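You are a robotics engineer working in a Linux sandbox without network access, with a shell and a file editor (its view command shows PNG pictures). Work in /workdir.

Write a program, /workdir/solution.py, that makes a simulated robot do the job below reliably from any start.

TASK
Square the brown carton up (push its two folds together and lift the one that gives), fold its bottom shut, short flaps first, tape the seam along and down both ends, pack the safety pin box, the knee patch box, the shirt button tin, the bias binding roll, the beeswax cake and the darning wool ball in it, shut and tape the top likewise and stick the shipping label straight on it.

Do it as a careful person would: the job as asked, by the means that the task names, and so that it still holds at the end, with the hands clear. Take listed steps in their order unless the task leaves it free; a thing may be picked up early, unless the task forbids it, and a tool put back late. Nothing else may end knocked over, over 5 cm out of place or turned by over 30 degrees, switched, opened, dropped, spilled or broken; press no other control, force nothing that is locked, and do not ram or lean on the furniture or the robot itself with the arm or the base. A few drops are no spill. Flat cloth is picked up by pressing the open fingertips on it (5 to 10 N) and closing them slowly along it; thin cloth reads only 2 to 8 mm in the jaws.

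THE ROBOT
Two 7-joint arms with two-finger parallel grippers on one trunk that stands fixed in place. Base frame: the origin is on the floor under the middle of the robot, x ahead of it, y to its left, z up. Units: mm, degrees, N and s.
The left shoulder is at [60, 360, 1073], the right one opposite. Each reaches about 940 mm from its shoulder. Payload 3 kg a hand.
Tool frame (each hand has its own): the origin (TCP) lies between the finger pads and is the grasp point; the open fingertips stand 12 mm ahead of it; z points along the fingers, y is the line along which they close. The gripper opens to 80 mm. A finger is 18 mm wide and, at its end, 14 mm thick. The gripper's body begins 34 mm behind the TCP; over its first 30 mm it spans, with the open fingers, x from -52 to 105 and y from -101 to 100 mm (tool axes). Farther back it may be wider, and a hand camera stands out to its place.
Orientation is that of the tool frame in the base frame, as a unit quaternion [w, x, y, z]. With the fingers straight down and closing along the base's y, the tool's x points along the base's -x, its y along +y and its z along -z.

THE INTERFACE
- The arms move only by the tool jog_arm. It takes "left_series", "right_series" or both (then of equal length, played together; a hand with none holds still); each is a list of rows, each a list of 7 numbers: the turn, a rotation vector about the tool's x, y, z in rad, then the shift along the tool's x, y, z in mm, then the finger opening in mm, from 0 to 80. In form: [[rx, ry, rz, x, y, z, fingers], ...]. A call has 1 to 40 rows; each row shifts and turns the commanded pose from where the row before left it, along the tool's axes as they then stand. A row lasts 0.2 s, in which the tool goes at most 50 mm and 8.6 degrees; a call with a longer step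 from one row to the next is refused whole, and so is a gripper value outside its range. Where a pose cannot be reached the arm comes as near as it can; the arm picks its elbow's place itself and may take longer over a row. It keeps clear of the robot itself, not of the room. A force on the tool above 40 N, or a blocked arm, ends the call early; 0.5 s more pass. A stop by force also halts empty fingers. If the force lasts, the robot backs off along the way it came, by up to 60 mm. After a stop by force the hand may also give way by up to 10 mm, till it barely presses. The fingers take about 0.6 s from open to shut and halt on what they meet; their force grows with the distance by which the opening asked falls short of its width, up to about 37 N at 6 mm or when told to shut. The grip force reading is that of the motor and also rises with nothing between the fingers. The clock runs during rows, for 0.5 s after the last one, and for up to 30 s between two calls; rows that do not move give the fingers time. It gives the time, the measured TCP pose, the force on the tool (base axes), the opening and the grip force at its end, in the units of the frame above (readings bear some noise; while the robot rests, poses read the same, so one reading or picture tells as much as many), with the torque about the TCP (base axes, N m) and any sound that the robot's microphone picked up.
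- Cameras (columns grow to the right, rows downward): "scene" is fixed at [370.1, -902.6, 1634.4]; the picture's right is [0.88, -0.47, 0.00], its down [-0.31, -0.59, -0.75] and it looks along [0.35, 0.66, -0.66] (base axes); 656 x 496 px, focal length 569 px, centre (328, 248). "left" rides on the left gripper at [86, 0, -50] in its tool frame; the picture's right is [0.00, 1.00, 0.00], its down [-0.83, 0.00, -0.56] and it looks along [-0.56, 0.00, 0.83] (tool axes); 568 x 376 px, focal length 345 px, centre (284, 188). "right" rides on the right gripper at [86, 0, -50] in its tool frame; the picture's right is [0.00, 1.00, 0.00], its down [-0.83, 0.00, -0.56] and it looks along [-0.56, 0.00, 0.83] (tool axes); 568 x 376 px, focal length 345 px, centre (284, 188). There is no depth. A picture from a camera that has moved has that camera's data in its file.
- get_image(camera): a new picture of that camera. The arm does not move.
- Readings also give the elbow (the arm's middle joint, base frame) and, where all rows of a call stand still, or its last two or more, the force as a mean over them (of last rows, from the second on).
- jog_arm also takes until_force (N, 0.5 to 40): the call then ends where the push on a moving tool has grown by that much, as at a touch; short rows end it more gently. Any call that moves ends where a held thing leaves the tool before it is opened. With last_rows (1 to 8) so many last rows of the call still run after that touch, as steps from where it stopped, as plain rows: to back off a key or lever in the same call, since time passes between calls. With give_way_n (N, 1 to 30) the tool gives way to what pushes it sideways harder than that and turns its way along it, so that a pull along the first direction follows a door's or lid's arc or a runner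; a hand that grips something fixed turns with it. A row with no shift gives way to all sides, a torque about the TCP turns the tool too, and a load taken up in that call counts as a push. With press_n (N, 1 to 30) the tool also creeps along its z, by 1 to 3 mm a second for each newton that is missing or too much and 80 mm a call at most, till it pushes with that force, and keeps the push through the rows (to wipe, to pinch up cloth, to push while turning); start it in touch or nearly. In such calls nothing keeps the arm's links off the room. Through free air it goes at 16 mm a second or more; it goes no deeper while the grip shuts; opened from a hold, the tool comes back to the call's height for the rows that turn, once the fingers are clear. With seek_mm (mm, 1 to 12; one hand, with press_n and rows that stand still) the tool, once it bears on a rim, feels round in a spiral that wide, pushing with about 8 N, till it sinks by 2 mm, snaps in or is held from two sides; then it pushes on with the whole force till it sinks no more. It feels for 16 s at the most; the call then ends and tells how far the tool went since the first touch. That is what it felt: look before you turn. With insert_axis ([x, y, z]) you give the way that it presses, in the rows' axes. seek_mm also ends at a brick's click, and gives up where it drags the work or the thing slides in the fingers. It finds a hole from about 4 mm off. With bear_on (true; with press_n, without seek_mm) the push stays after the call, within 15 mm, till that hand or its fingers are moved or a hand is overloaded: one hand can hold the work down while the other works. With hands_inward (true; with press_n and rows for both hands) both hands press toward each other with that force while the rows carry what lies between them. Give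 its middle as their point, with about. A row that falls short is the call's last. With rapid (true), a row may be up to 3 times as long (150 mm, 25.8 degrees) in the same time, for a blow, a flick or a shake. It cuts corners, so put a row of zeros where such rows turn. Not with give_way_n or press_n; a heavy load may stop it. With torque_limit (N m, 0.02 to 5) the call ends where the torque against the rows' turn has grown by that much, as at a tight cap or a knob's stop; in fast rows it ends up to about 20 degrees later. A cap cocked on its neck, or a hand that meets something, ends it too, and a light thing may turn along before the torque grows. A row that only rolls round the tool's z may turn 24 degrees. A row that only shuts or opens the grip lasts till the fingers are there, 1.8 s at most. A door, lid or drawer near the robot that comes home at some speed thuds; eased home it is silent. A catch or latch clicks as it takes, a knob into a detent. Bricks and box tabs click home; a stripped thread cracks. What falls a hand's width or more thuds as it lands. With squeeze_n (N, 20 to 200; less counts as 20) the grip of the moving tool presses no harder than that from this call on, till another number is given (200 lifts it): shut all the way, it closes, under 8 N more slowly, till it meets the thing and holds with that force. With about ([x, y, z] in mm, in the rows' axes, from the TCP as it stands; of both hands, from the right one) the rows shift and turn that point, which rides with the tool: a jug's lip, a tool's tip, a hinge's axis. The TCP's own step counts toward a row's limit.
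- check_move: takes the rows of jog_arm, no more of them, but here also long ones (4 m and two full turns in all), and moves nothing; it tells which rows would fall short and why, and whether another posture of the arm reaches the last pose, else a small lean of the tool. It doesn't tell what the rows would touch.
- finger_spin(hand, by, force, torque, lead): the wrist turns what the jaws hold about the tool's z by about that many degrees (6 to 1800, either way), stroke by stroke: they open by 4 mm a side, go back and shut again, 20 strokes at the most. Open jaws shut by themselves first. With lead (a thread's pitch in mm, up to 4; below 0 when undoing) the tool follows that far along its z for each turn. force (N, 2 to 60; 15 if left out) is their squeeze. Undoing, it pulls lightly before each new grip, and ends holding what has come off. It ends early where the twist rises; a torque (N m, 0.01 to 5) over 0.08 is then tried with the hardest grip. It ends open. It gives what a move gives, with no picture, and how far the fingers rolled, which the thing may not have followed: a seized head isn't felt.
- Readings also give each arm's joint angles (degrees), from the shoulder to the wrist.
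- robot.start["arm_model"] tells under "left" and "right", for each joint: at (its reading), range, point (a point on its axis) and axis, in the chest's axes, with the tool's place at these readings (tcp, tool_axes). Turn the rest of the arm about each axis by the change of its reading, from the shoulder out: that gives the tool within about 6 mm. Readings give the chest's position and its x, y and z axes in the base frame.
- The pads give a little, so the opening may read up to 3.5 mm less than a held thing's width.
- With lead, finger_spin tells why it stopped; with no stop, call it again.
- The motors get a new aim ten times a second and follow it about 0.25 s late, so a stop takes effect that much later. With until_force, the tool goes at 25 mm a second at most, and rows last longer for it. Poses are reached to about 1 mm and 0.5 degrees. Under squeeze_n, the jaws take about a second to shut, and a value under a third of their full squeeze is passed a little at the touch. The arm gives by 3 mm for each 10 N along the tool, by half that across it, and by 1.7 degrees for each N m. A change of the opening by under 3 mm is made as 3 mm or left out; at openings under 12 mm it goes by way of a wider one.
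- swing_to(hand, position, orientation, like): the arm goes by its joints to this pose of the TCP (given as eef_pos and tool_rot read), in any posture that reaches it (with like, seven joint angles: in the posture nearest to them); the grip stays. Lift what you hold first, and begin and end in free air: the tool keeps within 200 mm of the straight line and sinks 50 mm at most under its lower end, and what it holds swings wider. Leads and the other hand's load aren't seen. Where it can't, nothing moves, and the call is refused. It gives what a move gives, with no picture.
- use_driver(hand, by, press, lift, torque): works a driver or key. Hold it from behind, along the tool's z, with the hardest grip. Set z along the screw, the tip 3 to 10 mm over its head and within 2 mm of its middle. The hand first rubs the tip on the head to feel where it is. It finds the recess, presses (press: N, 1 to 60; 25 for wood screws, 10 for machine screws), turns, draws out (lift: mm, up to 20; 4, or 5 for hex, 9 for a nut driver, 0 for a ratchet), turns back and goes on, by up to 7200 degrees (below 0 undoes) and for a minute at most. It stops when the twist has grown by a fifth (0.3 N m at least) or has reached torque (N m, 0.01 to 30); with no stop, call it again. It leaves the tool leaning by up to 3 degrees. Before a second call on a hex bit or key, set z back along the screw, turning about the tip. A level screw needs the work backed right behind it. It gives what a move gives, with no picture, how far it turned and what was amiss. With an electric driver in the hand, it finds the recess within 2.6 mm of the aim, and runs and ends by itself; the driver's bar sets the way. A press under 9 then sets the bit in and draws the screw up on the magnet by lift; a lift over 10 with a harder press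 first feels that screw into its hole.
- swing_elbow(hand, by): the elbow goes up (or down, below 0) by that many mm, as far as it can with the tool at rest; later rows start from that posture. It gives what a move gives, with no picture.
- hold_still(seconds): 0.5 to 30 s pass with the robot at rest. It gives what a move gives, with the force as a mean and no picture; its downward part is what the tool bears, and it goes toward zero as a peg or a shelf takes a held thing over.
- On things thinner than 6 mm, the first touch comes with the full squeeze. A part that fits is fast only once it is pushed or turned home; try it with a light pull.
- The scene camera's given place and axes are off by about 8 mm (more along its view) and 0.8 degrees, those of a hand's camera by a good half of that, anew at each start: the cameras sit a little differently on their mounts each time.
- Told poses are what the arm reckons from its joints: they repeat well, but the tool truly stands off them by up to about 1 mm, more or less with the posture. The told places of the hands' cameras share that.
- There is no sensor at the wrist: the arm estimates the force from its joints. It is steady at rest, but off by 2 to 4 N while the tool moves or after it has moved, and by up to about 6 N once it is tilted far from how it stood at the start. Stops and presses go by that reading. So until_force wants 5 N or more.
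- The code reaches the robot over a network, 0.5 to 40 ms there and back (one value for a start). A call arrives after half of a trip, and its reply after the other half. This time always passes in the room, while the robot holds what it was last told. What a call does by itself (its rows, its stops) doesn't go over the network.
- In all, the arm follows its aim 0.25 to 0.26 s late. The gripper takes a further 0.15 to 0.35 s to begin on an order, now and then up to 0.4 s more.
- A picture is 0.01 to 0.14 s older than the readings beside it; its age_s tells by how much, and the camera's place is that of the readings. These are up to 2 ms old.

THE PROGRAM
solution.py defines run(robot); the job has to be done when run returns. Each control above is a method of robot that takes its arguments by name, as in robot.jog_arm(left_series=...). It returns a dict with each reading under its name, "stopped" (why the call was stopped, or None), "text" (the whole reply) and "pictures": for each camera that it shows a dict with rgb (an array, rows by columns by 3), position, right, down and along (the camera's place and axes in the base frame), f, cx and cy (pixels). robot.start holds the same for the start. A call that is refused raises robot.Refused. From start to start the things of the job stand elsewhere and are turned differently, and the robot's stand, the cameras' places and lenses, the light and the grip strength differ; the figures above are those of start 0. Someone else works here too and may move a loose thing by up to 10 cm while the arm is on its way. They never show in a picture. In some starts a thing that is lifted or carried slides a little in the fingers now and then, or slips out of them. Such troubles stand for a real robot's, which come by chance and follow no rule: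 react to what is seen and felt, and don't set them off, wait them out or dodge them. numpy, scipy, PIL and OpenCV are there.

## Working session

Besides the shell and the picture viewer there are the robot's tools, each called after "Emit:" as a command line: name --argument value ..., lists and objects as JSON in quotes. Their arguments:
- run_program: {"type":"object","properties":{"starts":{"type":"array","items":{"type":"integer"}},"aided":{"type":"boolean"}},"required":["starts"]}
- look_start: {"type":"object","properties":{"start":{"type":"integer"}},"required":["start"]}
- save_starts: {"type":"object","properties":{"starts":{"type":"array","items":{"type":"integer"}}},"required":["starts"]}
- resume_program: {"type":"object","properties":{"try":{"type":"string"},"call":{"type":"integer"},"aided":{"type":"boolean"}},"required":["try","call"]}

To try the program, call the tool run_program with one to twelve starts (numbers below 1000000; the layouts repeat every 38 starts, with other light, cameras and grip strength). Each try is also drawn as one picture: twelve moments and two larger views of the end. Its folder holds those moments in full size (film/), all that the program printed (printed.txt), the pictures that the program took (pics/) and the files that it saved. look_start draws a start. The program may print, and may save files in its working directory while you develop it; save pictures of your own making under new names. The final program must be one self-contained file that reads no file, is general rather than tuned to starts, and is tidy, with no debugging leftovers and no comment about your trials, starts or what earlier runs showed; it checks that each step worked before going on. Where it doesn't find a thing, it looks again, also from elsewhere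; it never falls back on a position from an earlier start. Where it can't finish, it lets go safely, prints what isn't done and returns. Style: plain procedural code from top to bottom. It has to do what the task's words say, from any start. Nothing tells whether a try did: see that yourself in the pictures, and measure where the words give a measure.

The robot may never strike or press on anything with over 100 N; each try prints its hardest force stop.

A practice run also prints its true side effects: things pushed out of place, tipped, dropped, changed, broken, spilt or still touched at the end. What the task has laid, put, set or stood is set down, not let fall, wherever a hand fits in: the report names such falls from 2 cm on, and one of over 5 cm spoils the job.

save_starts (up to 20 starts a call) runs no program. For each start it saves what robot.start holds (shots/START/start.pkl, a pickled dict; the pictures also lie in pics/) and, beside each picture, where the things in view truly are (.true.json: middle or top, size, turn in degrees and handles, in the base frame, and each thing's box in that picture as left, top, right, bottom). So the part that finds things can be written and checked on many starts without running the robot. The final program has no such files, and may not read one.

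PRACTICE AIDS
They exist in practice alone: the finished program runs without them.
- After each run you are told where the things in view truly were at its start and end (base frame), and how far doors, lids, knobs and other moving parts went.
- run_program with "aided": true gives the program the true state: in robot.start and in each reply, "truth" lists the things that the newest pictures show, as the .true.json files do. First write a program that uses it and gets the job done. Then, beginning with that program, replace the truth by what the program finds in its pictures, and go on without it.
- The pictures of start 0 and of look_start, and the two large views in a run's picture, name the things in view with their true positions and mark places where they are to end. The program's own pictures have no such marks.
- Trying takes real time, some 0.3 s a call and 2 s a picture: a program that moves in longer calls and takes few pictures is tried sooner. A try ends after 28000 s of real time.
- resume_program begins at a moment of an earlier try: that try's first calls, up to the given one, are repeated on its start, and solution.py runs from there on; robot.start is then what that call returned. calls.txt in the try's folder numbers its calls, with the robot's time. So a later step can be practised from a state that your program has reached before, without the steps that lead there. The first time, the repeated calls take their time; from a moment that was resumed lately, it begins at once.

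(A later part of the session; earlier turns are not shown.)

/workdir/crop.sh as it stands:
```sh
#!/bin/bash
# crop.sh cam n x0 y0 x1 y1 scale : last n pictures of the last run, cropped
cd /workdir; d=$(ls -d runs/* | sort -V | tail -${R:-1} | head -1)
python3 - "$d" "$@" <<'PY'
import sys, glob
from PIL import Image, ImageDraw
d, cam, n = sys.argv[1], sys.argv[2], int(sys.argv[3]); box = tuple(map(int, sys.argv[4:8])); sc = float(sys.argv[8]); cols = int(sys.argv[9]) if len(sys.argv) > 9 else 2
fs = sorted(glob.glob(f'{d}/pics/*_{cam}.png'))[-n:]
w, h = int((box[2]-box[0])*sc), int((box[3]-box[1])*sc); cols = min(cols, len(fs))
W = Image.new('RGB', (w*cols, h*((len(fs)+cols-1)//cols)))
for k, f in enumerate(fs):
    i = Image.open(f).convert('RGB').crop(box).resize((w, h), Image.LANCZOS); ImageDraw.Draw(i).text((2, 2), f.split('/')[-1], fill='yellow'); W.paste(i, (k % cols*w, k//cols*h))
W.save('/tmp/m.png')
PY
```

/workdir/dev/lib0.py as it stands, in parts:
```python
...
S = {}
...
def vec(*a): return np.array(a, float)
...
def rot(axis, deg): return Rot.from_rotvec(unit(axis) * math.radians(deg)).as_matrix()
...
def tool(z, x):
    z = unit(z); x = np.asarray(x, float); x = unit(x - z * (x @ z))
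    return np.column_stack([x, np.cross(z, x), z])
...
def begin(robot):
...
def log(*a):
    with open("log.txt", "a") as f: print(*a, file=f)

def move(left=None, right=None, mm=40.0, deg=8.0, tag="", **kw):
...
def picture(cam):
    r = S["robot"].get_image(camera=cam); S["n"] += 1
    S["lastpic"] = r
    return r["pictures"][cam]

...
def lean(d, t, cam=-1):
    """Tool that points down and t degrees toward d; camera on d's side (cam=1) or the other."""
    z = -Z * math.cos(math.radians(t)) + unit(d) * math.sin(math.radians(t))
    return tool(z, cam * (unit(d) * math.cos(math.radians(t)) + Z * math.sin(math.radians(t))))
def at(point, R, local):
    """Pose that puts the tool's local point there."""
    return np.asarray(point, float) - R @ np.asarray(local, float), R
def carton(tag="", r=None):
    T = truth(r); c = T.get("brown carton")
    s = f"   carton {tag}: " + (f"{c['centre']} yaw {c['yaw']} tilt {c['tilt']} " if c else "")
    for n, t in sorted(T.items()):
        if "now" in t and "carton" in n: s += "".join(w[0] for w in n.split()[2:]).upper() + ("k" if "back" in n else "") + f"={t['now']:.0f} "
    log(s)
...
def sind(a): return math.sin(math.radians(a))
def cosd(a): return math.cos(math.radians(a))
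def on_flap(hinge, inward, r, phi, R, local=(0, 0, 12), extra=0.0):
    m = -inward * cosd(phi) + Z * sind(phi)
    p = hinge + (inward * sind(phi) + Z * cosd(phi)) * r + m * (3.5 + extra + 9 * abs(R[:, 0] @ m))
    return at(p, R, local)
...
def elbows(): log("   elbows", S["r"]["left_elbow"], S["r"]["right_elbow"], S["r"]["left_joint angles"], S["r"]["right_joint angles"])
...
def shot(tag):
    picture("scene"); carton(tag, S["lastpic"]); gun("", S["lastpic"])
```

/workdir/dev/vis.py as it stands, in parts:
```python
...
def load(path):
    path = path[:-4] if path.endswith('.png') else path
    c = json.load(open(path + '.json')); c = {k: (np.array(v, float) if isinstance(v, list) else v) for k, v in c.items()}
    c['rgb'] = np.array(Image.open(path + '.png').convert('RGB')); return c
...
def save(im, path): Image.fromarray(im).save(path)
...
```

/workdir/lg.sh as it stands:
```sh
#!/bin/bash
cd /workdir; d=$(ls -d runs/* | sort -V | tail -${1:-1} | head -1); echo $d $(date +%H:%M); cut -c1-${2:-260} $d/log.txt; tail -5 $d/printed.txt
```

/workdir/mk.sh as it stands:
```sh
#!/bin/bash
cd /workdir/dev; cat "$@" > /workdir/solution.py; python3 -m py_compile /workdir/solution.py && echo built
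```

```bash
cd /workdir; cat > dev/e38.py <<'PYEOF'
RESUME = ("050_start8", 228)
C = vec(642, 23, 971.5); e, l = Y, X
def go(robot):
    begin(robot)
    def see(): picture("scene"); carton("", S["lastpic"])
    up = lambda w, d: (w[0] + Z * d, *w[1:])
    B = lambda a, b, h: C + e * a + l * b + Z * h
    def edge(end, side, phi, back=0, g=30):
        hinge = B(0, side * 75.25, 4); T = rot(np.cross(Z, -side * l), phi)
        R = lean(-end * e, 70)
        p = e * end * (97 + back) + Z * 56 + l * side * 1.75
        return hinge + T @ p, T @ R, g
    RL = lean(-e, 20)
    def far(phi, g=80):
        if phi >= 0: return (*on_flap(B(10, 75.25, 4), -l, 60, phi, RL, vec(0, 0, 12) + RL.T @ l * g / 2), g)
        return (*at(B(10, 78.75 - 75 * sind(phi), 4 + 75 * cosd(phi)), RL, vec(0, 0, -3) + RL.T @ l * g / 2), g)
    P = lambda a, h, R=RL, g=44: (*at(B(a, 0, h), R, (0, 0, 12)), g)
    move(left=[(S["cmd"]["left"][0] + Z * 100,)], mm=15); carton("left out")
    move(left=[up(far(-20), 40), far(-20)]); elbows()
    for a in (-10, 20):
        move(left=[far(phi) for phi in range(a, a + 21, 10)], mm=6); carton("far long")
    move(left=[far(50), far(58), P(10, 42)], mm=6); see()
    move(right=[(None, None, 14)] * 3 + [edge(-1, -1, 60, 50, 14), (B(-300, -50, 150), lean(e, 20), 80)], mm=15); carton("right off")
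    move(left=[P(10, 18)], mm=5); carton()
    move(left=[P(75, 18)], mm=8); carton()
    move(left=[P(75, 14, tool(-Z, e), 40), P(75, 5, tool(-Z, e), 40)], mm=3, deg=4); see()
    picture("left")
PYEOF
./mk.sh lib0.py e38.py
```

```text
built
```

Emit:
resume_program --try "050_start8" --call 228 --aided true

```text
start 8: the program ran to its end; ended at 533 s after 12 calls; force stops 0; side effects: kit box back top is still touched; kit box front top is still touched; picture: runs/051_start8/film.png
truly, at the start (base frame, mm): brown carton middle [655.0, 56.0, 882.0], turned -54.0 degrees; safety pin box middle [681.0, 374.0, 896.0], turned -27.0 degrees; brown carton inside top [623.0, 33.0, 958.0], turned -54.0 degrees; knee patch box middle [760.0, 327.0, 898.0], turned -35.0 degrees; shirt button tin middle [839.0, 280.0, 897.0], turned -27.0 degrees; bias binding roll middle [728.0, 453.0, 899.0], turned -35.0 degrees; beeswax cake middle [807.0, 406.0, 896.0], turned -27.0 degrees; darning wool ball middle [886.0, 359.0, 901.0], turned -35.0 degrees; shipping label middle [669.0, -505.0, 955.0], turned -89.0 degrees; brown carton back bottom flap middle [675.0, -115.0, 891.0], turned to 0.0 degrees (shut 90.0, open 0.0); brown carton front bottom flap middle [587.0, 7.0, 882.0], turned to 0.0 degrees (shut 90.0, open 0.0); brown carton left bottom flap middle [570.0, 37.0, 888.0], turned to 0.0 degrees (shut 90.0, open 0.0); brown carton back wall middle [743.0, -65.0, 891.0], turned to 178.0 degrees (shut 90.0, open 0.0); brown carton left wall middle [635.0, 84.0, 888.0], turned to 2.0 degrees (shut 90.0, open 0.0); teal tape gun middle [729.0, -338.0, 909.0], turned 7.0 degrees; brown carton back top flap middle [811.0, -16.0, 891.0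], turned to 0.0 degrees (shut 90.0, open 0.0)
truly, at the end (base frame, mm): brown carton middle [717.0, 88.0, 927.0], turned -90.0 degrees; shipping label middle [669.0, -505.0, 955.0], turned -89.0 degrees; brown carton front top flap middle [679.0, 88.0, 977.0], turned to 85.0 degrees (shut 90.0, open 0.0); brown carton back top flap middle [601.0, 86.0, 977.0], turned to 85.6 degrees (shut 90.0, open 0.0); brown carton left top flap middle [640.0, 160.0, 970.0], turned to 89.4 degrees (shut 90.0, open 0.0); brown carton right top flap middle [640.0, 13.0, 970.0], turned to 89.5 degrees (shut 90.0, open 0.0); brown carton back wall middle [563.0, 85.0, 928.0], turned to 90.8 degrees (shut 90.0, open 0.0); brown carton right bottom flap middle [640.0, 13.0, 886.0], turned to 89.7 degrees (shut 90.0, open 0.0); brown carton right wall middle [640.0, -25.0, 928.0], turned to 89.2 degrees (shut 90.0, open 0.0); teal tape gun middle [732.0, -340.0, 909.0], turned 7.0 degrees; order tray middle [784.0, 367.0, 887.0], turned -31.0 degrees; label feeder middle [694.0, -505.0, 917.0], turned -89.0 degrees
truly, parts that move: brown carton back bottom flap turns from 90 (shut) to 0 (open) degrees: 0 at the start, 0 to 89.6 on the way, 89.6 at the end; brown carton front bottom flap turns from 90 (shut) to 0 (open) degrees: 0 at the start, 0 to 89.8 on the way, 89.7 at the end; brown carton left bottom flap turns from 90 (shut) to 0 (open) degrees: 0 at the start, 0 to 89.7 on the way, 89.7 at the end; brown carton back wall turns from 90 (shut) to 0 (open) degrees: 178 at the start, 90.8 to 178 on the way, 90.8 at the end; brown carton left wall turns from 90 (shut) to 0 (open) degrees: 2 at the start, 2 to 89.2 on the way, 89.2 at the end; brown carton back top flap turns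 from 90 (shut) to 0 (open) degrees: 0 at the start, -76.4 to 85.6 on the way, 85.6 at the end; brown carton left top flap turns from 90 (shut) to 0 (open) degrees: -46.8 at the start, -46.8 to 89.4 on the way, 89.4 at the end; brown carton right top flap turns from 90 (shut) to 0 (open) degrees: -47.8 at the start, -47.8 to 89.5 on the way, 89.5 at the end
```

```bash
cd /workdir; ./lg.sh 1 230 | tail -62; ./crop.sh scene 2 130 100 520 400 1.3 3
```

```text
runs/051_start8 00:12
[229]  t=513 |l 685,24,1087.6 e=1.1/0.5 F=-0.7,1.2,-0.1 g=79.8 |r 614,-75,1003.9 e=1.5/0.3 F=2.6,0.6,0.6 g=3.5
   carton left out: [719.0, 22.0, 927.0] yaw -91.0 tilt 89 BBFk=90 BTFk=59 BWk=91 FTF=-10 LTF=87 RBF=90 RTF=88 RW=89 
[230]  t=516 |l 706,31,1042.7 e=0.7/0.6 F=-0.3,1.4,0.2 g=79.8 |r 614,-75,1004.0 e=1.4/0.4 F=3.3,1.2,0.4 g=3.5
   elbows [315.0, 369.8, 1276.9] [286.1, -343.0, 1308.0] [-17.6, 41.9, 55.1, 84.8, -18.1, 59.4, -54.8] [1.1, 29.3, 8.6, 105.2, 73.8, 86.5, -73.1]
[231]  t=519 |l 672,37,1046.0 e=1.1/0.5 F=3.1,1.2,-1.1 g=80.0 |r 614,-75,1003.8 e=1.5/0.3 F=1.8,0.6,0.5 g=3.5
   carton far long: [719.0, 23.0, 927.0] yaw -90.0 tilt 89 BBFk=90 BTFk=59 BWk=91 FTF=10 LTF=87 RBF=90 RTF=88 RW=89 
[232]  t=520 |l 644,37,1036.4 e=1.1/0.5 F=2.4,1.2,0.5 g=80.0 |r 614,-74,1003.9 e=1.3/0.5 F=2.2,1.1,0.3 g=3.5
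   carton far long: [718.0, 24.0, 927.0] yaw -90.0 tilt 89 BTFk=59 BWk=91 FTF=38 LTF=87 LW=89 RBF=90 RTF=88 RW=89 
[233]  t=522 |l 642,36,1025.0 e=0.8/0.5 F=0.0,1.8,1.9 g=44.0 |r 614,-74,1004.0 e=1.1/0.4 F=1.9,1.3,0.5 g=3.5
   carton : [717.0, 25.0, 927.0] yaw -90.0 tilt 89 BTFk=59 BWk=91 FTF=58 LTF=88 LW=89 RBF=90 RTF=88 RW=89 
[235]  t=527 |l 643,37,1024.9 e=0.9/0.6 F=-0.2,1.4,3.1 g=44.5 |r 592,-278,1120.6 e=1.0/0.2 F=1.0,-0.4,-2.6 g=80.0
   carton right off: [717.0, 25.0, 927.0] yaw -90.0 tilt 90 BBFk=90 BTFk=58 BWk=91 FBF=90 FTF=56 LTF=88 LW=89 RTF=88 
[236]  t=529 |l 643,37,1004.4 e=3.8/0.6 F=0.1,3.3,8.8 g=43.5 |r 592,-277,1120.3 e=1.2/0.3 F=1.1,-0.4,-2.4 g=80.0
   carton : [717.0, 25.0, 927.0] yaw -90.0 tilt 90 BBFk=90 BTFk=76 BWk=91 FBF=90 FTF=74 LTF=89 LW=89 RTF=89 
[237]  t=531 |l 642,100,1003.7 e=3.4/0.4 F=-0.2,-1.8,6.2 g=44.0 |r 592,-277,1120.3 e=1.3/0.3 F=1.1,-0.3,-2.3 g=80.0
   carton : [717.0, 88.0, 927.0] yaw -90.0 tilt 90 BTFk=76 BWk=91 FBF=90 FTF=75 LTF=89 LW=89 RTF=89 
[238]  t=533 |l 643,97,992.0 e=3.7/0.4 F=-0.9,2.7,8.1 g=39.5 |r 592,-277,1120.4 e=1.1/0.3 F=1.7,-0.1,-1.8 g=80.0
   carton : [717.0, 88.0, 927.0] yaw -90.0 tilt 90 BBFk=90 BTFk=86 BWk=91 FBF=90 FTF=85 LTF=89 RTF=90 
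```

View /tmp/m.png

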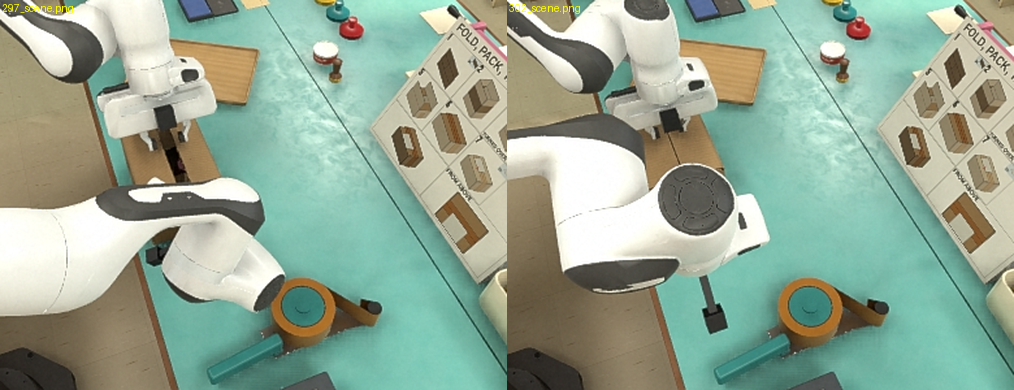

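```bash
cd /workdir; sed -n '/^RESUME = (/,$p' runs/035*/solution.py; cat > dev/e39.py <<'PYEOF'
RESUME = ("051_start8", 232)
C = vec(640.5, 24.5, 971.5); e, l = Y, X
def go(robot):
    begin(robot)
    def see(): picture("scene"); carton("", S["lastpic"])
    up = lambda w, d: (w[0] + Z * d, *w[1:])
    B = lambda a, b, h: C + e * a + l * b + Z * h
    def edge(end, side, phi, back=0, g=30):
        hinge = B(0, side * 75.25, 4); T = rot(np.cross(Z, -side * l), phi)
        R = lean(-end * e, 70)
        p = e * end * (97 + back) + Z * 56 + l * side * 1.75
        return hinge + T @ p, T @ R, g
    RL = lean(-e, 20); RV = lean(-e, 3)
    def far(phi, a=10, g=80, R=RL):
        return (*on_flap(B(a, 75.25, 4), -l, 60, phi, R, vec(0, 0, 12) + R.T @ l * g / 2), g)
    P = lambda a, h, R=RV, g=44: (*at(B(a, 0, h), R, (0, 0, 12)), g)
    move(left=[far(50), far(58), far(58, 75, R=RV)], mm=8); carton()
    move(left=[P(75, 39)], mm=6); carton()
    move(right=[(None, None, 14)] * 3 + [edge(-1, -1, 60, 50, 14), (B(-300, -50, 150), lean(e, 20), 80)], mm=15); carton("right off")
    move(left=[P(75, 14, g=40), P(75, 2, g=40)], mm=4); see()
    def G(a, h, beta): return at(B(a, 0, h + 7.5), tool(l, e * cosd(beta) + Z * sind(beta)), vec(-200.5, -31.5, 13))
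    c = vec(732, -340, 0); gx = rot(Z, 7) @ X; gy = np.cross(Z, gx)
    R = tool(-Z, -gx); Q = c - gx * 60 - gy * 18
    move(right=[(Q + Z * 1050, R, 60), (Q + Z * 1000, R, 60)]); picture("right"); elbows()
    move(right=[(Q + Z * 922, R, 60)], mm=15)
    move(right=[(None, None, 0)])
    move(right=[(Q + Z * 1150, R)], mm=25)
    move(right=[G(-260, 60, 110), G(-150, -50, 85)], mm=25, deg=6); shot("ready"); elbows()
    move(right=[G(-126.5, -50, 85)], mm=5); carton()
    move(right=[G(-120, -50, 85)], mm=3); shot("pressed")
    move(right=[G(-120, -30, 85)], mm=5); carton()
    move(right=[G(-120, -3, 85)], mm=5); carton("edge")
    move(right=[G(-113.5 + 3 - 10 * cosd(t), 10 * sind(t), 85) for t in (30, 60, 90)] + [G(-80, 10, 80)], mm=5); shot("top")
    move(left=[(S["cmd"]["left"][0] + Z * 40,)], mm=10); carton("left off")
    move(left=[(vec(600, 450, 1200),), (vec(620, 560, 1150), lean(-Y, 40, 1))]); carton("left away"); elbows()
    move(right=[G(-70, 10, 75), G(0, 9, 60)], mm=10); carton()
    move(right=[G(100, 9, 40)], mm=10); shot("end"); elbows()
PYEOF
./mk.sh lib0.py e39.py
```

```text
RESUME = ("034_start8", 114)
C = vec(633, 22, 1051); e = rot(Z, 3) @ Y; l = rot(Z, 3) @ X
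def G(a, h, beta): return at(C + e * a + Z * h, tool(l, e * cosd(beta) + Z * sind(beta)), vec(-200.5, -31.5, 13))
B = lambda a, b, h: C + e * a + l * b + Z * h
def go(robot):
    begin(robot)
    R = tool(-Z, e); R1 = rot(Y, -25) @ R
    c = vec(729, -338, 0); gx = rot(Z, 7) @ X; gy = np.cross(Z, gx)
    Rg = tool(-Z, -gx); P = c - gx * 60 - gy * 18
    move(right=[(P + Z * 1200, Rg)], deg=6); elbows()
    swing("left", *view_pose(vec(560, 370, 1100), vec(630, 130, 1020), -Z)); picture("left"); shot("over")
    move(right=[(P + Z * 960, Rg)], mm=20); picture("right"); gun()
    move(right=[(P + Z * 940, Rg)], mm=5); picture("right"); gun()
    move(right=[(P + Z * 922, Rg)], mm=5); picture("right"); gun()
    move(right=[(None, None, 60)] * 4 + [(P + Z * 1050, Rg)]); shot("laid")
    def H(side, t, roll, d, h):
        z = -side * e
        base = tool(z * cosd(t) - Z * sind(t), -Z)
        if roll >= 180: base = tool(z * cosd(t) - Z * sind(t), Z)
        elif roll > 0: base = rot(e, roll) @ base
        return (*at(vec(C[0], C[1], h) + side * e * (113.5 + d), base, vec(0, 0, 12)), 80)
    both = lambda L, **k: move(left=[H(1, *w) for w in L], right=[H(-1, *w) for w in L], **k)
    both([(50, 0, 40, 1080), (50, 0, 30, 1005)]); shot("flip ready")
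    both([(50, 0, 10, 1005)], mm=5); carton()
    both([(50, 0, 5, 1005)], mm=2); carton()
    both([(50, 0, 3, 1005)], mm=2); carton()
    both([(50, 0, 3, 1100)], mm=15); shot("lifted")
    both([(t, 0, -4 + 9 * sind(t), 1100) for t in (40, 30, 20, 10, 0)], deg=4); shot("level"); elbows()
    both([(0, r, -4, 1100) for r in range(15, 91, 15)], deg=8); shot("half"); elbows()
    both([(0, r, -4, 1100) for r in range(105, 181, 15)], deg=8); shot("turned"); elbows()
built
```

Emit:
resume_program --try "051_start8" --call 232 --aided true

```text
start 8: the program ran to its end; ended at 577 s after 24 calls; force stops 0; side effects: kit gun is still touched; picture: runs/052_start8/film.png
truly, at the start (base frame, mm): brown carton middle [655.0, 56.0, 882.0], turned -54.0 degrees; safety pin box middle [681.0, 374.0, 896.0], turned -27.0 degrees; brown carton inside top [623.0, 33.0, 958.0], turned -54.0 degrees; knee patch box middle [760.0, 327.0, 898.0], turned -35.0 degrees; shirt button tin middle [839.0, 280.0, 897.0], turned -27.0 degrees; bias binding roll middle [728.0, 453.0, 899.0], turned -35.0 degrees; beeswax cake middle [807.0, 406.0, 896.0], turned -27.0 degrees; darning wool ball middle [886.0, 359.0, 901.0], turned -35.0 degrees; shipping label middle [669.0, -505.0, 955.0], turned -89.0 degrees; brown carton back bottom flap middle [675.0, -115.0, 891.0], turned to 0.0 degrees (shut 90.0, open 0.0); brown carton front bottom flap middle [587.0, 7.0, 882.0], turned to 0.0 degrees (shut 90.0, open 0.0); brown carton left bottom flap middle [570.0, 37.0, 888.0], turned to 0.0 degrees (shut 90.0, open 0.0); brown carton back wall middle [743.0, -65.0, 891.0], turned to 178.0 degrees (shut 90.0, open 0.0); brown carton left wall middle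 [635.0, 84.0, 888.0], turned to 2.0 degrees (shut 90.0, open 0.0); teal tape gun middle [729.0, -338.0, 909.0], turned 7.0 degrees; brown carton back top flap middle [811.0, -16.0, 891.0], turned to 0.0 degrees (shut 90.0, open 0.0)
truly, at the end (base frame, mm): brown carton middle [718.0, 25.0, 927.0], turned -90.0 degrees; darning wool ball middle [604.0, 24.0, 946.0], turned 145.0 degrees; shipping label middle [669.0, -505.0, 955.0], turned -89.0 degrees; teal tape gun middle [651.0, 202.0, 1116.0], turned -77.0 degrees; brown carton left top flap middle [641.0, 97.0, 970.0], turned to 89.7 degrees (shut 90.0, open 0.0); gummed tape dispenser lever middle [755.0, 772.0, 1066.0], turned to -0.0 degrees (shut 0.0, open 65.0); rubber stamp middle [720.0, 610.0, 919.0], turned -90.0 degrees; repair ticket middle [620.0, 610.0, 881.0], turned -90.0 degrees; brown carton back top flap middle [584.0, 22.0, 1007.0], turned to 30.0 degrees (shut 90.0, open 0.0); brown carton front top flap middle [680.0, 25.0, 973.0], turned to 90.0 degrees (shut 90.0, open 0.0); brown carton left bottom flap middle [641.0, 97.0, 886.0], turned to 89.7 degrees (shut 90.0, open 0.0); order tray middle [784.0, 367.0, 887.0], turned -31.0 degrees; brown carton back wall middle [564.0, 22.0, 928.0], turned to 90.9 degrees (shut 90.0, open 0.0); brown carton right top flap middle [641.0, -50.0, 970.0], turned to 89.7 degrees (shut 90.0, open 0.0); ink pad middle [900.0, 610.0, 888.0], turned -90.0 degrees; gummed tape roll middle [850.0, 850.0, 989.0], turned -90.0 degrees
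truly, parts that move: brown carton back bottom flap turns from 90 (shut) to 0 (open) degrees: 0 at the start, 0 to 0 on the way, 0 at the end; brown carton front bottom flap turns from 90 (shut) to 0 (open) degrees: 0 at the start, 0 to 0 on the way, 0 at the end; brown carton left bottom flap turns from 90 (shut) to 0 (open) degrees: 0 at the start, 0 to 89.7 on the way, 89.7 at the end; brown carton back wall turns from 90 (shut) to 0 (open) degrees: 178 at the start, 90.8 to 178 on the way, 90.9 at the end; brown carton left wall turns from 90 (shut) to 0 (open) degrees: 2 at the start, 2 to 2 on the way, 2 at the end; brown carton back top flap turns from 90 (shut) to 0 (open) degrees: 0 at the start, 0 to 90 on the way, 30 at the end; brown carton right top flap turns from 90 (shut) to 0 (open) degrees: 88 at the start, 88 to 89.7 on the way, 89.7 at the end; brown carton front top flap turns from 90 (shut) to 0 (open) degrees: -10.1 at the start, -10.1 to 90 on the way, 90 at the end
```

```bash
cd /workdir; ./lg.sh 1 230 | tail -62; ./crop.sh scene 5 130 100 520 400 1.3 3
```

```text
runs/052_start8 00:16
[233]  t=523 |l 628,99,1022.9 e=1.3/0.4 F=0.9,0.3,2.0 g=79.8 |r 614,-74,1003.9 e=1.3/0.5 F=2.5,2.0,0.8 g=3.5
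   carton : [718.0, 24.0, 927.0] yaw -90.0 tilt 89 BTFk=59 BWk=91 FTF=56 LBF=90 LTF=88 RTF=88 RW=89 
[234]  t=524 |l 640,100,1023.0 e=0.5/0.3 F=-2.0,1.6,2.5 g=44.0 |r 614,-74,1003.7 e=1.6/0.4 F=4.0,2.0,-0.1 g=3.5
   carton : [716.0, 26.0, 927.0] yaw -89.0 tilt 89 BTFk=59 BWk=91 FTF=57 LBF=90 LTF=88 RTF=88 RW=89 
[235]  t=529 |l 641,100,1023.0 e=0.6/0.3 F=-0.8,2.0,2.5 g=44.2 |r 591,-277,1121.3 e=1.3/0.1 F=2.0,0.5,-1.5 g=80.0
   carton right off: [716.0, 26.0, 927.0] yaw -89.0 tilt 90 BTFk=59 BWk=91 FTF=56 LBF=90 LTF=88 RTF=88 RW=89 
[236]  t=532 |l 641,100,989.0 e=3.7/0.4 F=0.2,1.1,7.6 g=39.5 |r 591,-276,1121.3 e=1.0/0.2 F=1.8,0.6,-1.5 g=80.0
   carton : [716.0, 26.0, 927.0] yaw -89.0 tilt 90 BTFk=89 BWk=91 FTF=88 RTF=90 RW=89 
[238]  t=535 |l 641,100,988.1 e=2.8/0.3 F=-0.6,2.0,6.9 g=39.8 |r 674,-366,999.4 e=1.5/0.1 F=0.1,-0.4,-0.1 g=60.0
   elbows [268.9, 374.9, 1323.9] [224.2, -358.7, 1356.0] [-22.3, 29.3, 52.2, 104.5, -24.1, 57.6, -50.7] [1.5, 15.4, -2.3, 109.1, 0.7, 55.5, -7.9]
[240]  t=537 |l 641,100,988.1 e=2.8/0.3 F=-0.9,2.0,6.9 g=39.8 |r 675,-366,921.1 e=1.1/0.1 F=-0.3,-0.5,-1.5 g=60.0
[241]  t=539 |l 641,100,988.1 e=2.8/0.3 F=-0.7,1.8,6.7 g=39.8 |r 674,-366,921.5 e=1.0/0.0 F=0.1,-0.8,-1.5 g=22.0
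[242]  t=541 |l 641,100,988.0 e=2.7/0.3 F=-0.8,2.0,6.7 g=39.8 |r 675,-366,1149.7 e=0.8/0.6 F=0.6,0.0,-6.7 g=22.0
[243]  t=551 |l 642,99,988.0 e=2.9/0.3 F=0.6,1.1,5.7 g=40.0 |r 628,-140,1130.7 e=1.2/0.1 F=2.1,1.2,-6.2 g=22.0
   carton ready: [717.0, 26.0, 928.0] yaw -89.0 tilt 90 BTFk=90 FTF=90 RTF=90 RW=89 
   gun  [('teal tape gun', {'centre': [651.0, -162.0, 1074.0], 'yaw': -26.0, 'tilt': 100})]
   elbows [268.9, 374.9, 1323.9] [118.0, -350.0, 1393.9] [-22.3, 29.3, 52.2, 104.5, -24.1, 57.5, -50.7] [60.3, -5.6, -33.4, 135.4, -142.7, 48.7, -35.2]
[245]  t=553 |l 642,99,988.0 e=2.9/0.3 F=0.6,1.1,5.4 g=40.0 |r 628,-117,1131.2 e=1.1/0.3 F=1.4,-0.7,-8.1 g=22.0
   carton : [717.0, 26.0, 928.0] yaw -89.0 tilt 90 BTFk=90 FTF=90 RTF=90 RW=89 
[246]  t=554 |l 642,99,988.0 e=2.9/0.3 F=0.7,1.6,5.5 g=40.0 |r 629,-112,1130.7 e=2.7/1.6 F=1.7,-2.9,-7.2 g=22.0
   carton pressed: [717.0, 26.0, 928.0] yaw -89.0 tilt 90 BTFk=90 FTF=90 RTF=90 RW=89 
   gun  [('teal tape gun', {'centre': [652.0, -135.0, 1075.0], 'yaw': -34.0, 'tilt': 100})]
[248]  t=555 |l 642,99,988.0 e=2.9/0.3 F=0.6,1.4,5.6 g=40.0 |r 628,-111,1150.2 e=2.1/1.5 F=1.5,-3.1,-7.1 g=22.0
   carton : [717.0, 26.0, 928.0] yaw -89.0 tilt 90 BTFk=90 FTF=90 RTF=90 RW=89 
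[249]  t=557 |l 642,99,988.0 e=2.9/0.4 F=0.8,1.4,5.2 g=40.0 |r 628,-111,1178.5 e=1.9/1.1 F=1.8,-2.1,-6.1 g=22.0
   carton edge: [717.0, 26.0, 928.0] yaw -89.0 tilt 90 BTFk=90 FTF=90 RTF=90 RW=89 
[250]  t=561 |l 642,99,988.0 e=2.9/0.4 F=0.5,1.2,5.3 g=40.0 |r 628,-52,1191.6 e=1.2/0.2 F=1.0,0.0,-7.0 g=22.0
   carton top: [717.0, 26.0, 928.0] yaw -89.0 tilt 90 BTFk=90 BWk=91 FTF=90 RTF=90 RW=89 
   gun  [('teal tape gun', {'centre': [651.0, -79.0, 1137.0], 'yaw': -45.0, 'tilt': 100})]
[252]  t=562 |l 640,100,1025.3 e=0.6/0.4 F=-1.2,2.0,0.3 g=40.5 |r 629,-52,1191.9 e=1.4/0.3 F=1.5,0.5,-2.8 g=22.0
   carton left off: [718.0, 25.0, 927.0] yaw -89.0 tilt 90 BTFk=57 BWk=91 FTF=88 RTF=90 RW=89 
[253]  t=570 |l 619,560,1148.9 e=1.8/0.6 F=1.6,2.3,-0.5 g=40.2 |r 629,-52,1191.8 e=1.3/0.3 F=0.8,0.8,-2.7 g=22.0
   carton left away: [718.0, 25.0, 927.0] yaw -90.0 tilt 90 BTFk=30 BWk=91 FTF=88 RTF=90 RW=89 
   elbows [188.9, 486.1, 1345.0] [121.1, -325.0, 1392.0] [-59.0, 20.4, 33.8, 86.7, 24.6, 94.4, 63.3] [61.8, -2.5, -26.7, 124.5, -127.8, 46.9, -52.8]
[254]  t=573 |l 619,560,1149.3 e=1.6/0.6 F=1.6,1.9,0.5 g=40.2 |r 628,98,1176.6 e=1.1/0.2 F=2.2,0.1,-0.3 g=22.0
   carton : [718.0, 25.0, 927.0] yaw -90.0 tilt 90 BTFk=30 BWk=91 FTF=90 RTF=90 RW=89 
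[255]  t=577 |l 619,560,1149.3 e=1.6/0.6 F=1.7,1.9,0.6 g=40.2 |r 628,257,1140.3 e=1.2/0.3 F=1.0,-0.6,-2.9 g=22.0
   carton end: [718.0, 25.0, 927.0] yaw -90.0 tilt 90 BTFk=30 BWk=91 FTF=90 LBF=90 LTF=90 RTF=90 
   gun  [('teal tape gun', {'centre': [651.0, 202.0, 1116.0], 'yaw': -77.0, 'tilt': 97})]
   elbows [188.0, 489.1, 1343.8] [185.1, -123.1, 1260.0] [-61.0, 20.9, 36.2, 86.7, 23.7, 94.1, 63.8] [67.4, 41.0, -17.1, 73.9, -96.4, 53.6, -110.8]
```

View /tmp/m.png

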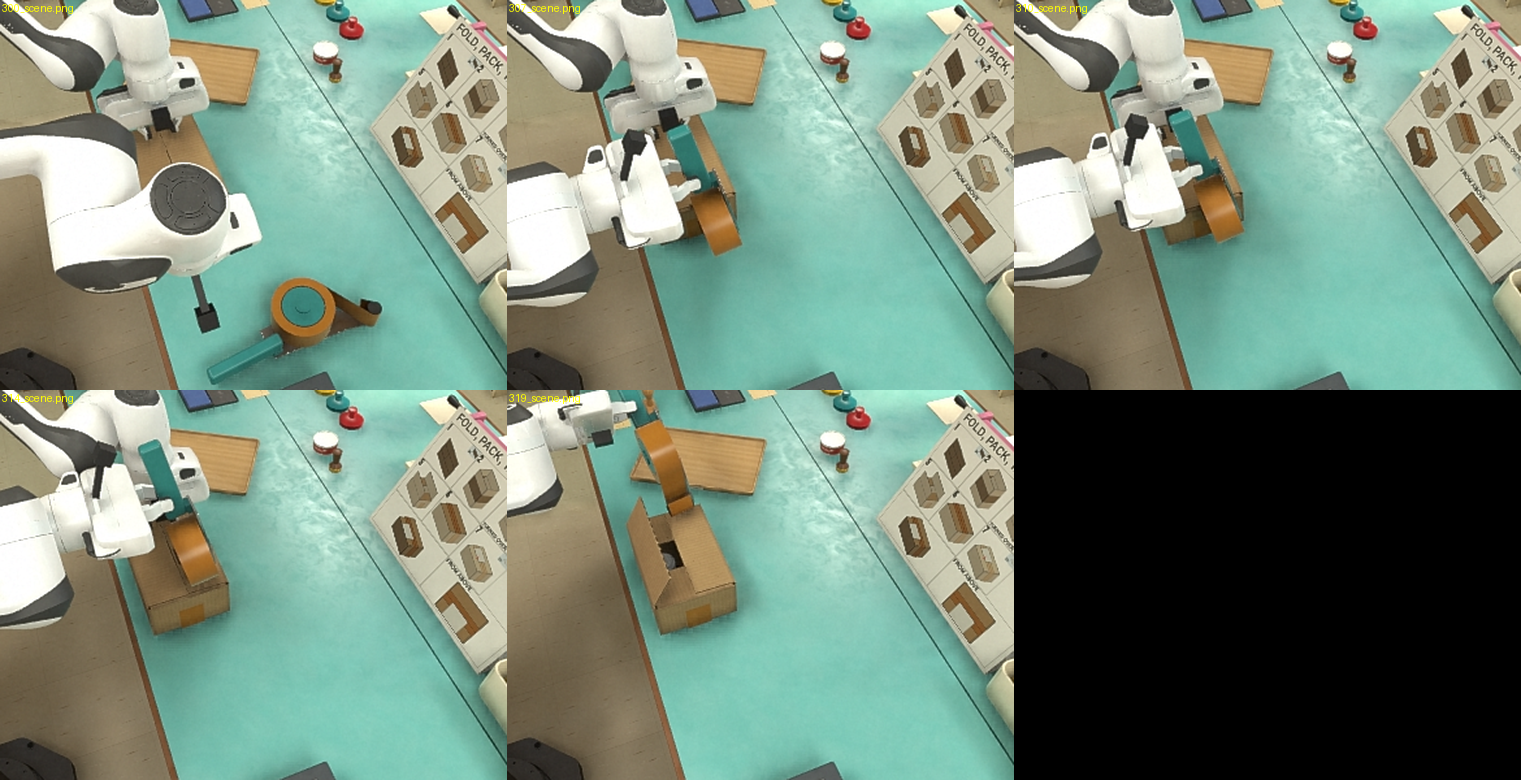

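```bash
cd /workdir; ls runs/052*/pics | tail -30 | tr '\n' ' '; echo; ls runs/035*/pics | grep right | tr '\n' ' '; grep -h "gun \|pressed\|ready" runs/023*/log.txt | cut -c1-200; grep -h "^\[" runs/023*/log.txt | cut -c1-200; python3 - <<'PYEOF'
from PIL import Image
import glob
a = sorted(glob.glob('/workdir/runs/052*/pics/*_right.png'))[-1]
b = sorted(glob.glob('/workdir/runs/052*/pics/*_scene.png'))[-6]
W = Image.new('RGB', (1500, 900))
W.paste(Image.open(a).convert('RGB').resize((852, 564)), (0, 0))
W.paste(Image.open(b).convert('RGB').crop((280, 300, 450, 400)).resize((640, 376), Image.LANCZOS), (860, 0))
W.paste(Image.open('/workdir/shots/8/pics/000_scene.png').convert('RGB').crop((280, 300, 450, 400)).resize((640, 376), Image.LANCZOS), (860, 400))
W.save('/tmp/m.png')
PYEOF
```

```text
300_scene.json 300_scene.png 302_right.json 302_right.png 307_scene.json 307_scene.png 310_scene.json 310_scene.png 314_scene.json 314_scene.png 319_scene.json 319_scene.png 
162_right.json 162_right.png 164_right.json 164_right.png 166_right.json 166_right.png    carton ready: [553.0, 19.0, 1001.0] yaw -88.0 tilt 90 BBFk=89 BWk=91 FBF=89 LBF=90 LTF=-1 LW=89 RBF=90 RW=89 
   gun  [('teal tape gun', {'centre': [639.0, -165.0, 1139.0], 'yaw': -39.0, 'tilt': 95})]
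   carton pressed: [554.0, 19.0, 1002.0] yaw -88.0 tilt 90 BBFk=89 BWk=91 FBF=89 FTF=2 LBF=90 LTF=-1 LW=89 RBF=90 
   gun  [('teal tape gun', {'centre': [639.0, -139.0, 1140.0], 'yaw': -48.0, 'tilt': 95})]
   gun  [('teal tape gun', {'centre': [639.0, -138.0, 1192.0], 'yaw': -48.0, 'tilt': 95})]
[65]  t=115 |l 633,95,1063.7 e=6.7/0.5 F=-0.2,0.6,10.3 g=39.0 |r 594,-282,1193.0 e=1.3/0.1 F=0.0,0.9,-1.0 g=80.0
[66]  t=118 |l 633,95,1062.4 e=5.4/0.5 F=-0.6,-0.5,9.7 g=39.0 |r 670,-364,999.2 e=1.5/0.3 F=-0.3,0.8,-1.7 g=60.0
[67]  t=120 |l 633,95,1062.2 e=5.2/0.5 F=-0.2,-0.5,9.9 g=39.0 |r 670,-363,920.9 e=1.7/0.1 F=-0.6,0.2,-0.7 g=60.0
[68]  t=122 |l 633,95,1062.2 e=5.2/0.5 F=0.6,-1.2,8.8 g=39.0 |r 670,-363,921.2 e=1.4/0.0 F=-1.0,0.7,-0.1 g=22.0
[69]  t=124 |l 633,95,1062.0 e=5.0/0.5 F=0.4,-1.1,8.6 g=39.0 |r 670,-364,1149.2 e=1.5/0.6 F=0.0,0.0,-5.6 g=22.0
[70]  t=132 |l 633,95,1062.0 e=5.1/0.4 F=0.5,-1.2,8.4 g=39.2 |r 621,-144,1197.9 e=1.2/0.7 F=-0.1,0.7,-6.3 g=22.0
[72]  t=134 |l 633,95,1062.0 e=5.1/0.4 F=0.3,-1.0,8.4 g=39.2 |r 621,-120,1198.9 e=0.8/0.2 F=2.0,-0.1,-6.2 g=22.0
[73]  t=135 |l 633,96,1061.9 e=5.1/0.4 F=-0.2,0.8,8.9 g=39.2 |r 621,-116,1198.8 e=2.5/1.0 F=0.5,-2.9,-7.9 g=22.0
[75]  t=136 |l 633,97,1061.9 e=5.2/0.3 F=-0.2,1.7,8.8 g=39.2 |r 621,-115,1223.3 e=1.9/1.0 F=1.4,-1.5,-8.1 g=22.0 <heard: rip>
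[76]  t=138 |l 633,97,1061.8 e=5.1/0.3 F=0.0,1.3,8.6 g=39.2 |r 621,-115,1250.4 e=2.0/0.8 F=0.9,-3.3,-7.1 g=22.0
[78]  t=141 |l 633,96,1061.3 e=4.5/0.5 F=0.5,0.5,6.7 g=39.5 |r 619,-72,1266.2 e=16.3/2.1 F=0.2,-0.5,-0.9 g=22.0 <right hand out of reach, approached as far as the arm can: row 14 (row 14: the arm woulTraceback (most recent call last):
  File "<stdin>", line 4, in <module>
IndexError: list index out of range
```

View /tmp/m.png

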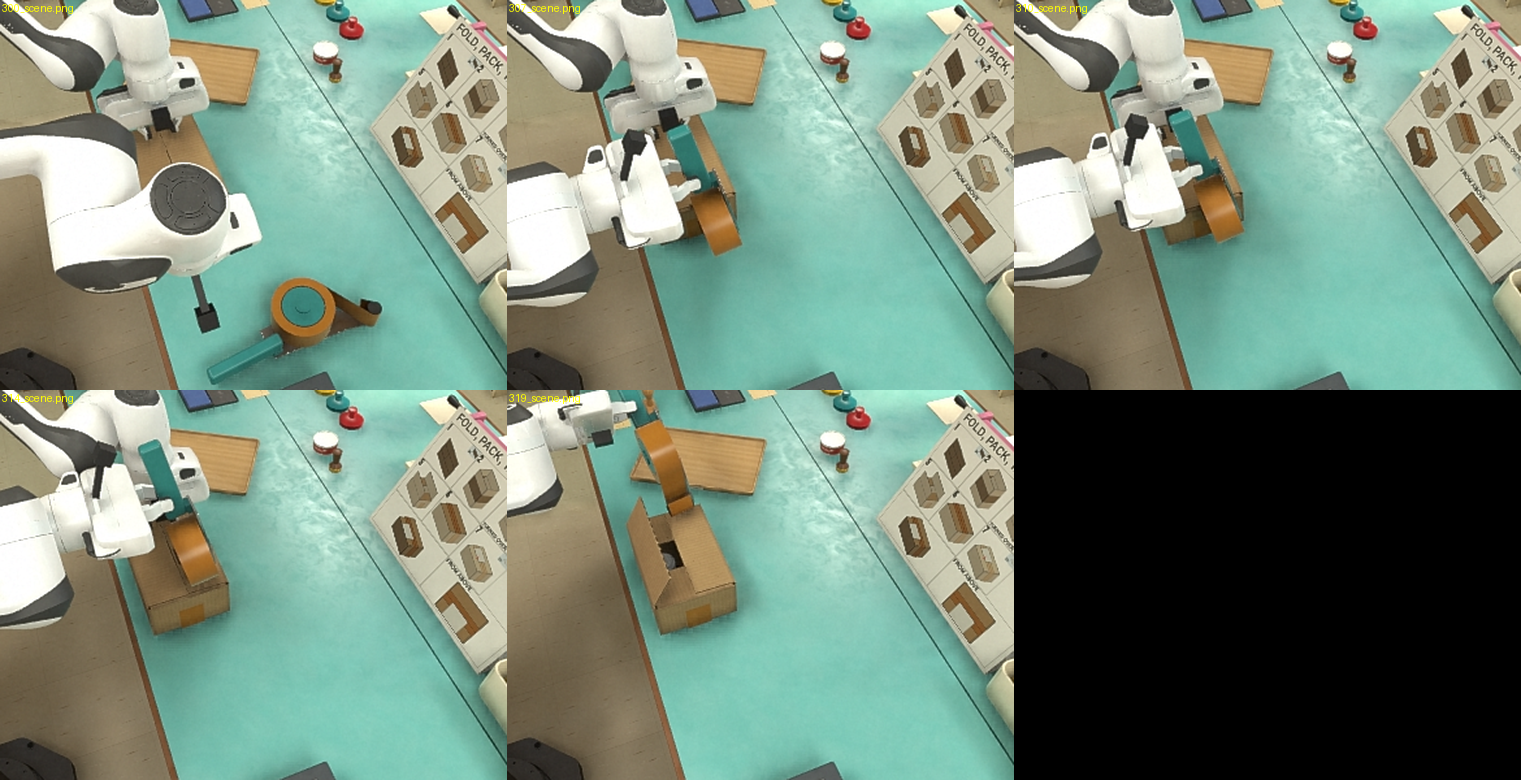

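```bash
cd /workdir; python3 - <<'PYEOF'
from PIL import Image
import glob
a = sorted(glob.glob('/workdir/runs/052*/pics/*_right.png'))[-1]
b = sorted(glob.glob('/workdir/runs/052*/pics/*_scene.png'))[0]
W = Image.new('RGB', (1500, 950))
W.paste(Image.open(a).convert('RGB').resize((852, 564)), (0, 0))
W.paste(Image.open(b).convert('RGB').crop((280, 300, 450, 400)).resize((640, 376), Image.LANCZOS), (860, 0))
W.paste(Image.open('/workdir/shots/8/pics/000_scene.png').convert('RGB').crop((280, 300, 450, 400)).resize((640, 376), Image.LANCZOS), (860, 400))
W.paste(Image.open(sorted(glob.glob('/workdir/runs/052*/pics/*_scene.png'))[-1]).convert('RGB').crop((200, 110, 340, 300)).resize((280, 380), Image.LANCZOS), (0, 570))
W.paste(Image.open(sorted(glob.glob('/workdir/runs/052*/pics/*_scene.png'))[-2]).convert('RGB').crop((200, 110, 340, 300)).resize((280, 380), Image.LANCZOS), (290, 570))
W.save('/tmp/m.png')
PYEOF
```

```text
(no output)
```

View /tmp/m.png

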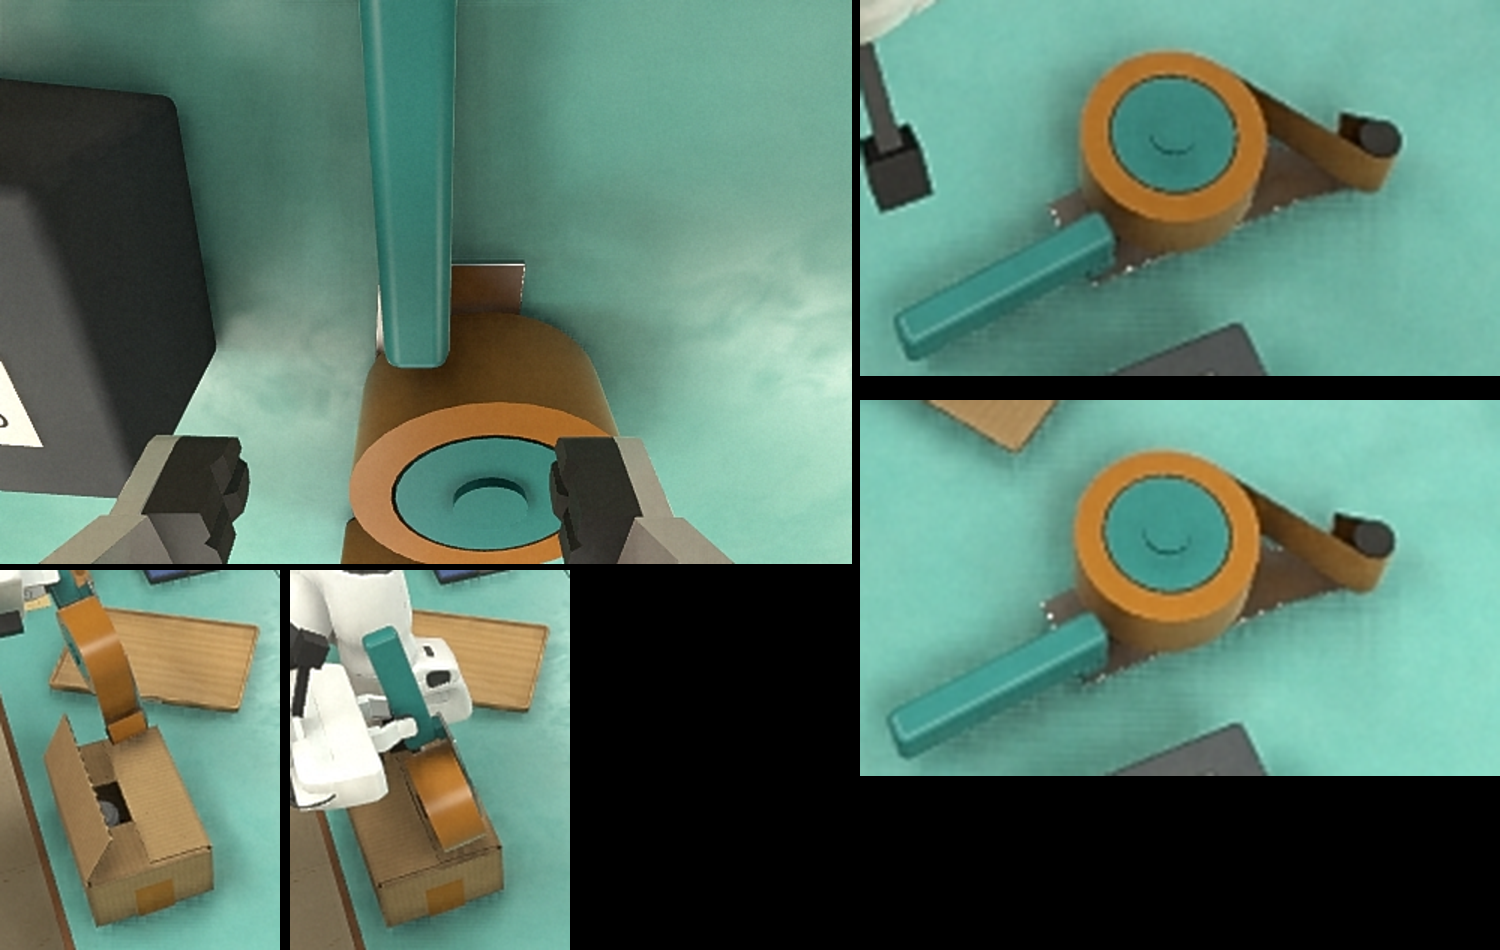

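```bash
cd /workdir; python3 - <<'PYEOF'
import pickle
for run in ('023','052'):
    st = pickle.load(open(f'runs/{run}_start8/states.pkl','rb'))
    print(run, [(n, pickle.loads(st[n])[2]['right_finger_force'], pickle.loads(st[n])[2]['right_ft_torque']) for n in sorted(st)[-14:]][:10])
PYEOF
cat > dev/e40.py <<'PYEOF'
RESUME = ("052_start8", 236)
C = vec(640, 25, 971.5); e = rot(Z, .7) @ Y; l = rot(Z, .7) @ X
def go(robot):
    begin(robot)
    B = lambda a, b, h: C + e * a + l * b + Z * h
    def G(a, h, beta): return at(B(a, 0, h + 7.5), tool(l, e * cosd(beta) + Z * sind(beta)), vec(-185.5, -31.5, 13))
    c = vec(732, -340, 0); gx = rot(Z, 7) @ X; gy = np.cross(Z, gx)
    R = tool(-Z, -gx); Q = c - gx * 45 - gy * 18 + Z * 920
    move(right=[(Q + Z * 130, R, 60), (Q + Z * 80, R, 50)])
    move(right=[(Q, R, 50)], mm=15)
    move(right=[(None, None, 0)], squeeze_n=200); log(S["r"]["right_finger_force"]); picture("right")
    nose = vec(-198.5, 0, 40); N = Q + R @ nose
    move(right=[at(N + Z * t / 20, lean(gx, t), nose) for t in range(5, 61, 5)], deg=5); shot("pivot"); picture("right")
    move(right=[at(N + Z * 60, lean(gx, 85), nose)], deg=5, mm=20); shot("up")
    move(right=[G(-260, 0, 90), G(-150, -50, 85)], mm=25, deg=6); shot("ready"); elbows(); picture("right")
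    move(right=[G(-126.5, -50, 85)], mm=5); carton()
    move(right=[G(-120, -50, 85)], mm=3); shot("pressed")
    move(right=[G(-120, -30, 85)], mm=5); carton()
    move(right=[G(-120, -3, 85)], mm=5); carton("edge")
    move(right=[G(-113.5 + 3 - 10 * cosd(t), 10 * sind(t), 85) for t in (30, 60, 90)] + [G(-80, 10, 80)], mm=5); shot("top")
    move(left=[(S["cmd"]["left"][0] + Z * 40,)], mm=10); carton("left off")
    move(left=[(vec(600, 450, 1200),), (vec(620, 560, 1150), lean(-Y, 40, 1))]); carton("left away"); elbows()
    move(right=[G(-70, 10, 75), G(0, 9, 60)], mm=10); carton()
    move(right=[G(100, 9, 40)], mm=10); shot("end"); elbows()
PYEOF
./mk.sh lib0.py e40.py
```

```text
023 [(59, 0.0, [-0.16, 0.25, 0.52]), (61, 0.0, [-0.17, 0.15, -0.04]), (62, 0.1, [-0.19, 0.14, -0.09]), (65, 0.1, [-0.22, 0.13, -0.09]), (66, 0.1, [-0.4, 0.13, -0.1]), (67, 0.1, [-0.22, 0.15, -0.21]), (68, 26.3, [-0.07, 0.32, -0.1]), (69, 26.1, [-0.28, 0.46, -0.4]), (70, 25.7, [0.16, -0.03, -0.28]), (72, 26.3, [-0.05, -0.18, -0.47])]
052 [(238, 0.0, [-0.22, 0.03, -0.03]), (240, 0.1, [0.03, 0.13, -0.09]), (241, 24.4, [-0.12, 0.4, -0.4]), (242, 24.3, [-0.26, 0.59, -0.17]), (243, 24.5, [0.38, 0.0, -0.38]), (245, 24.3, [0.04, -0.13, -0.07]), (246, 25.1, [-0.34, -0.12, -0.53]), (248, 24.8, [-0.52, 0.15, -0.79]), (249, 24.5, [-0.23, -0.09, -0.34]), (250, 24.9, [0.22, -0.09, -0.29])]
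built
```

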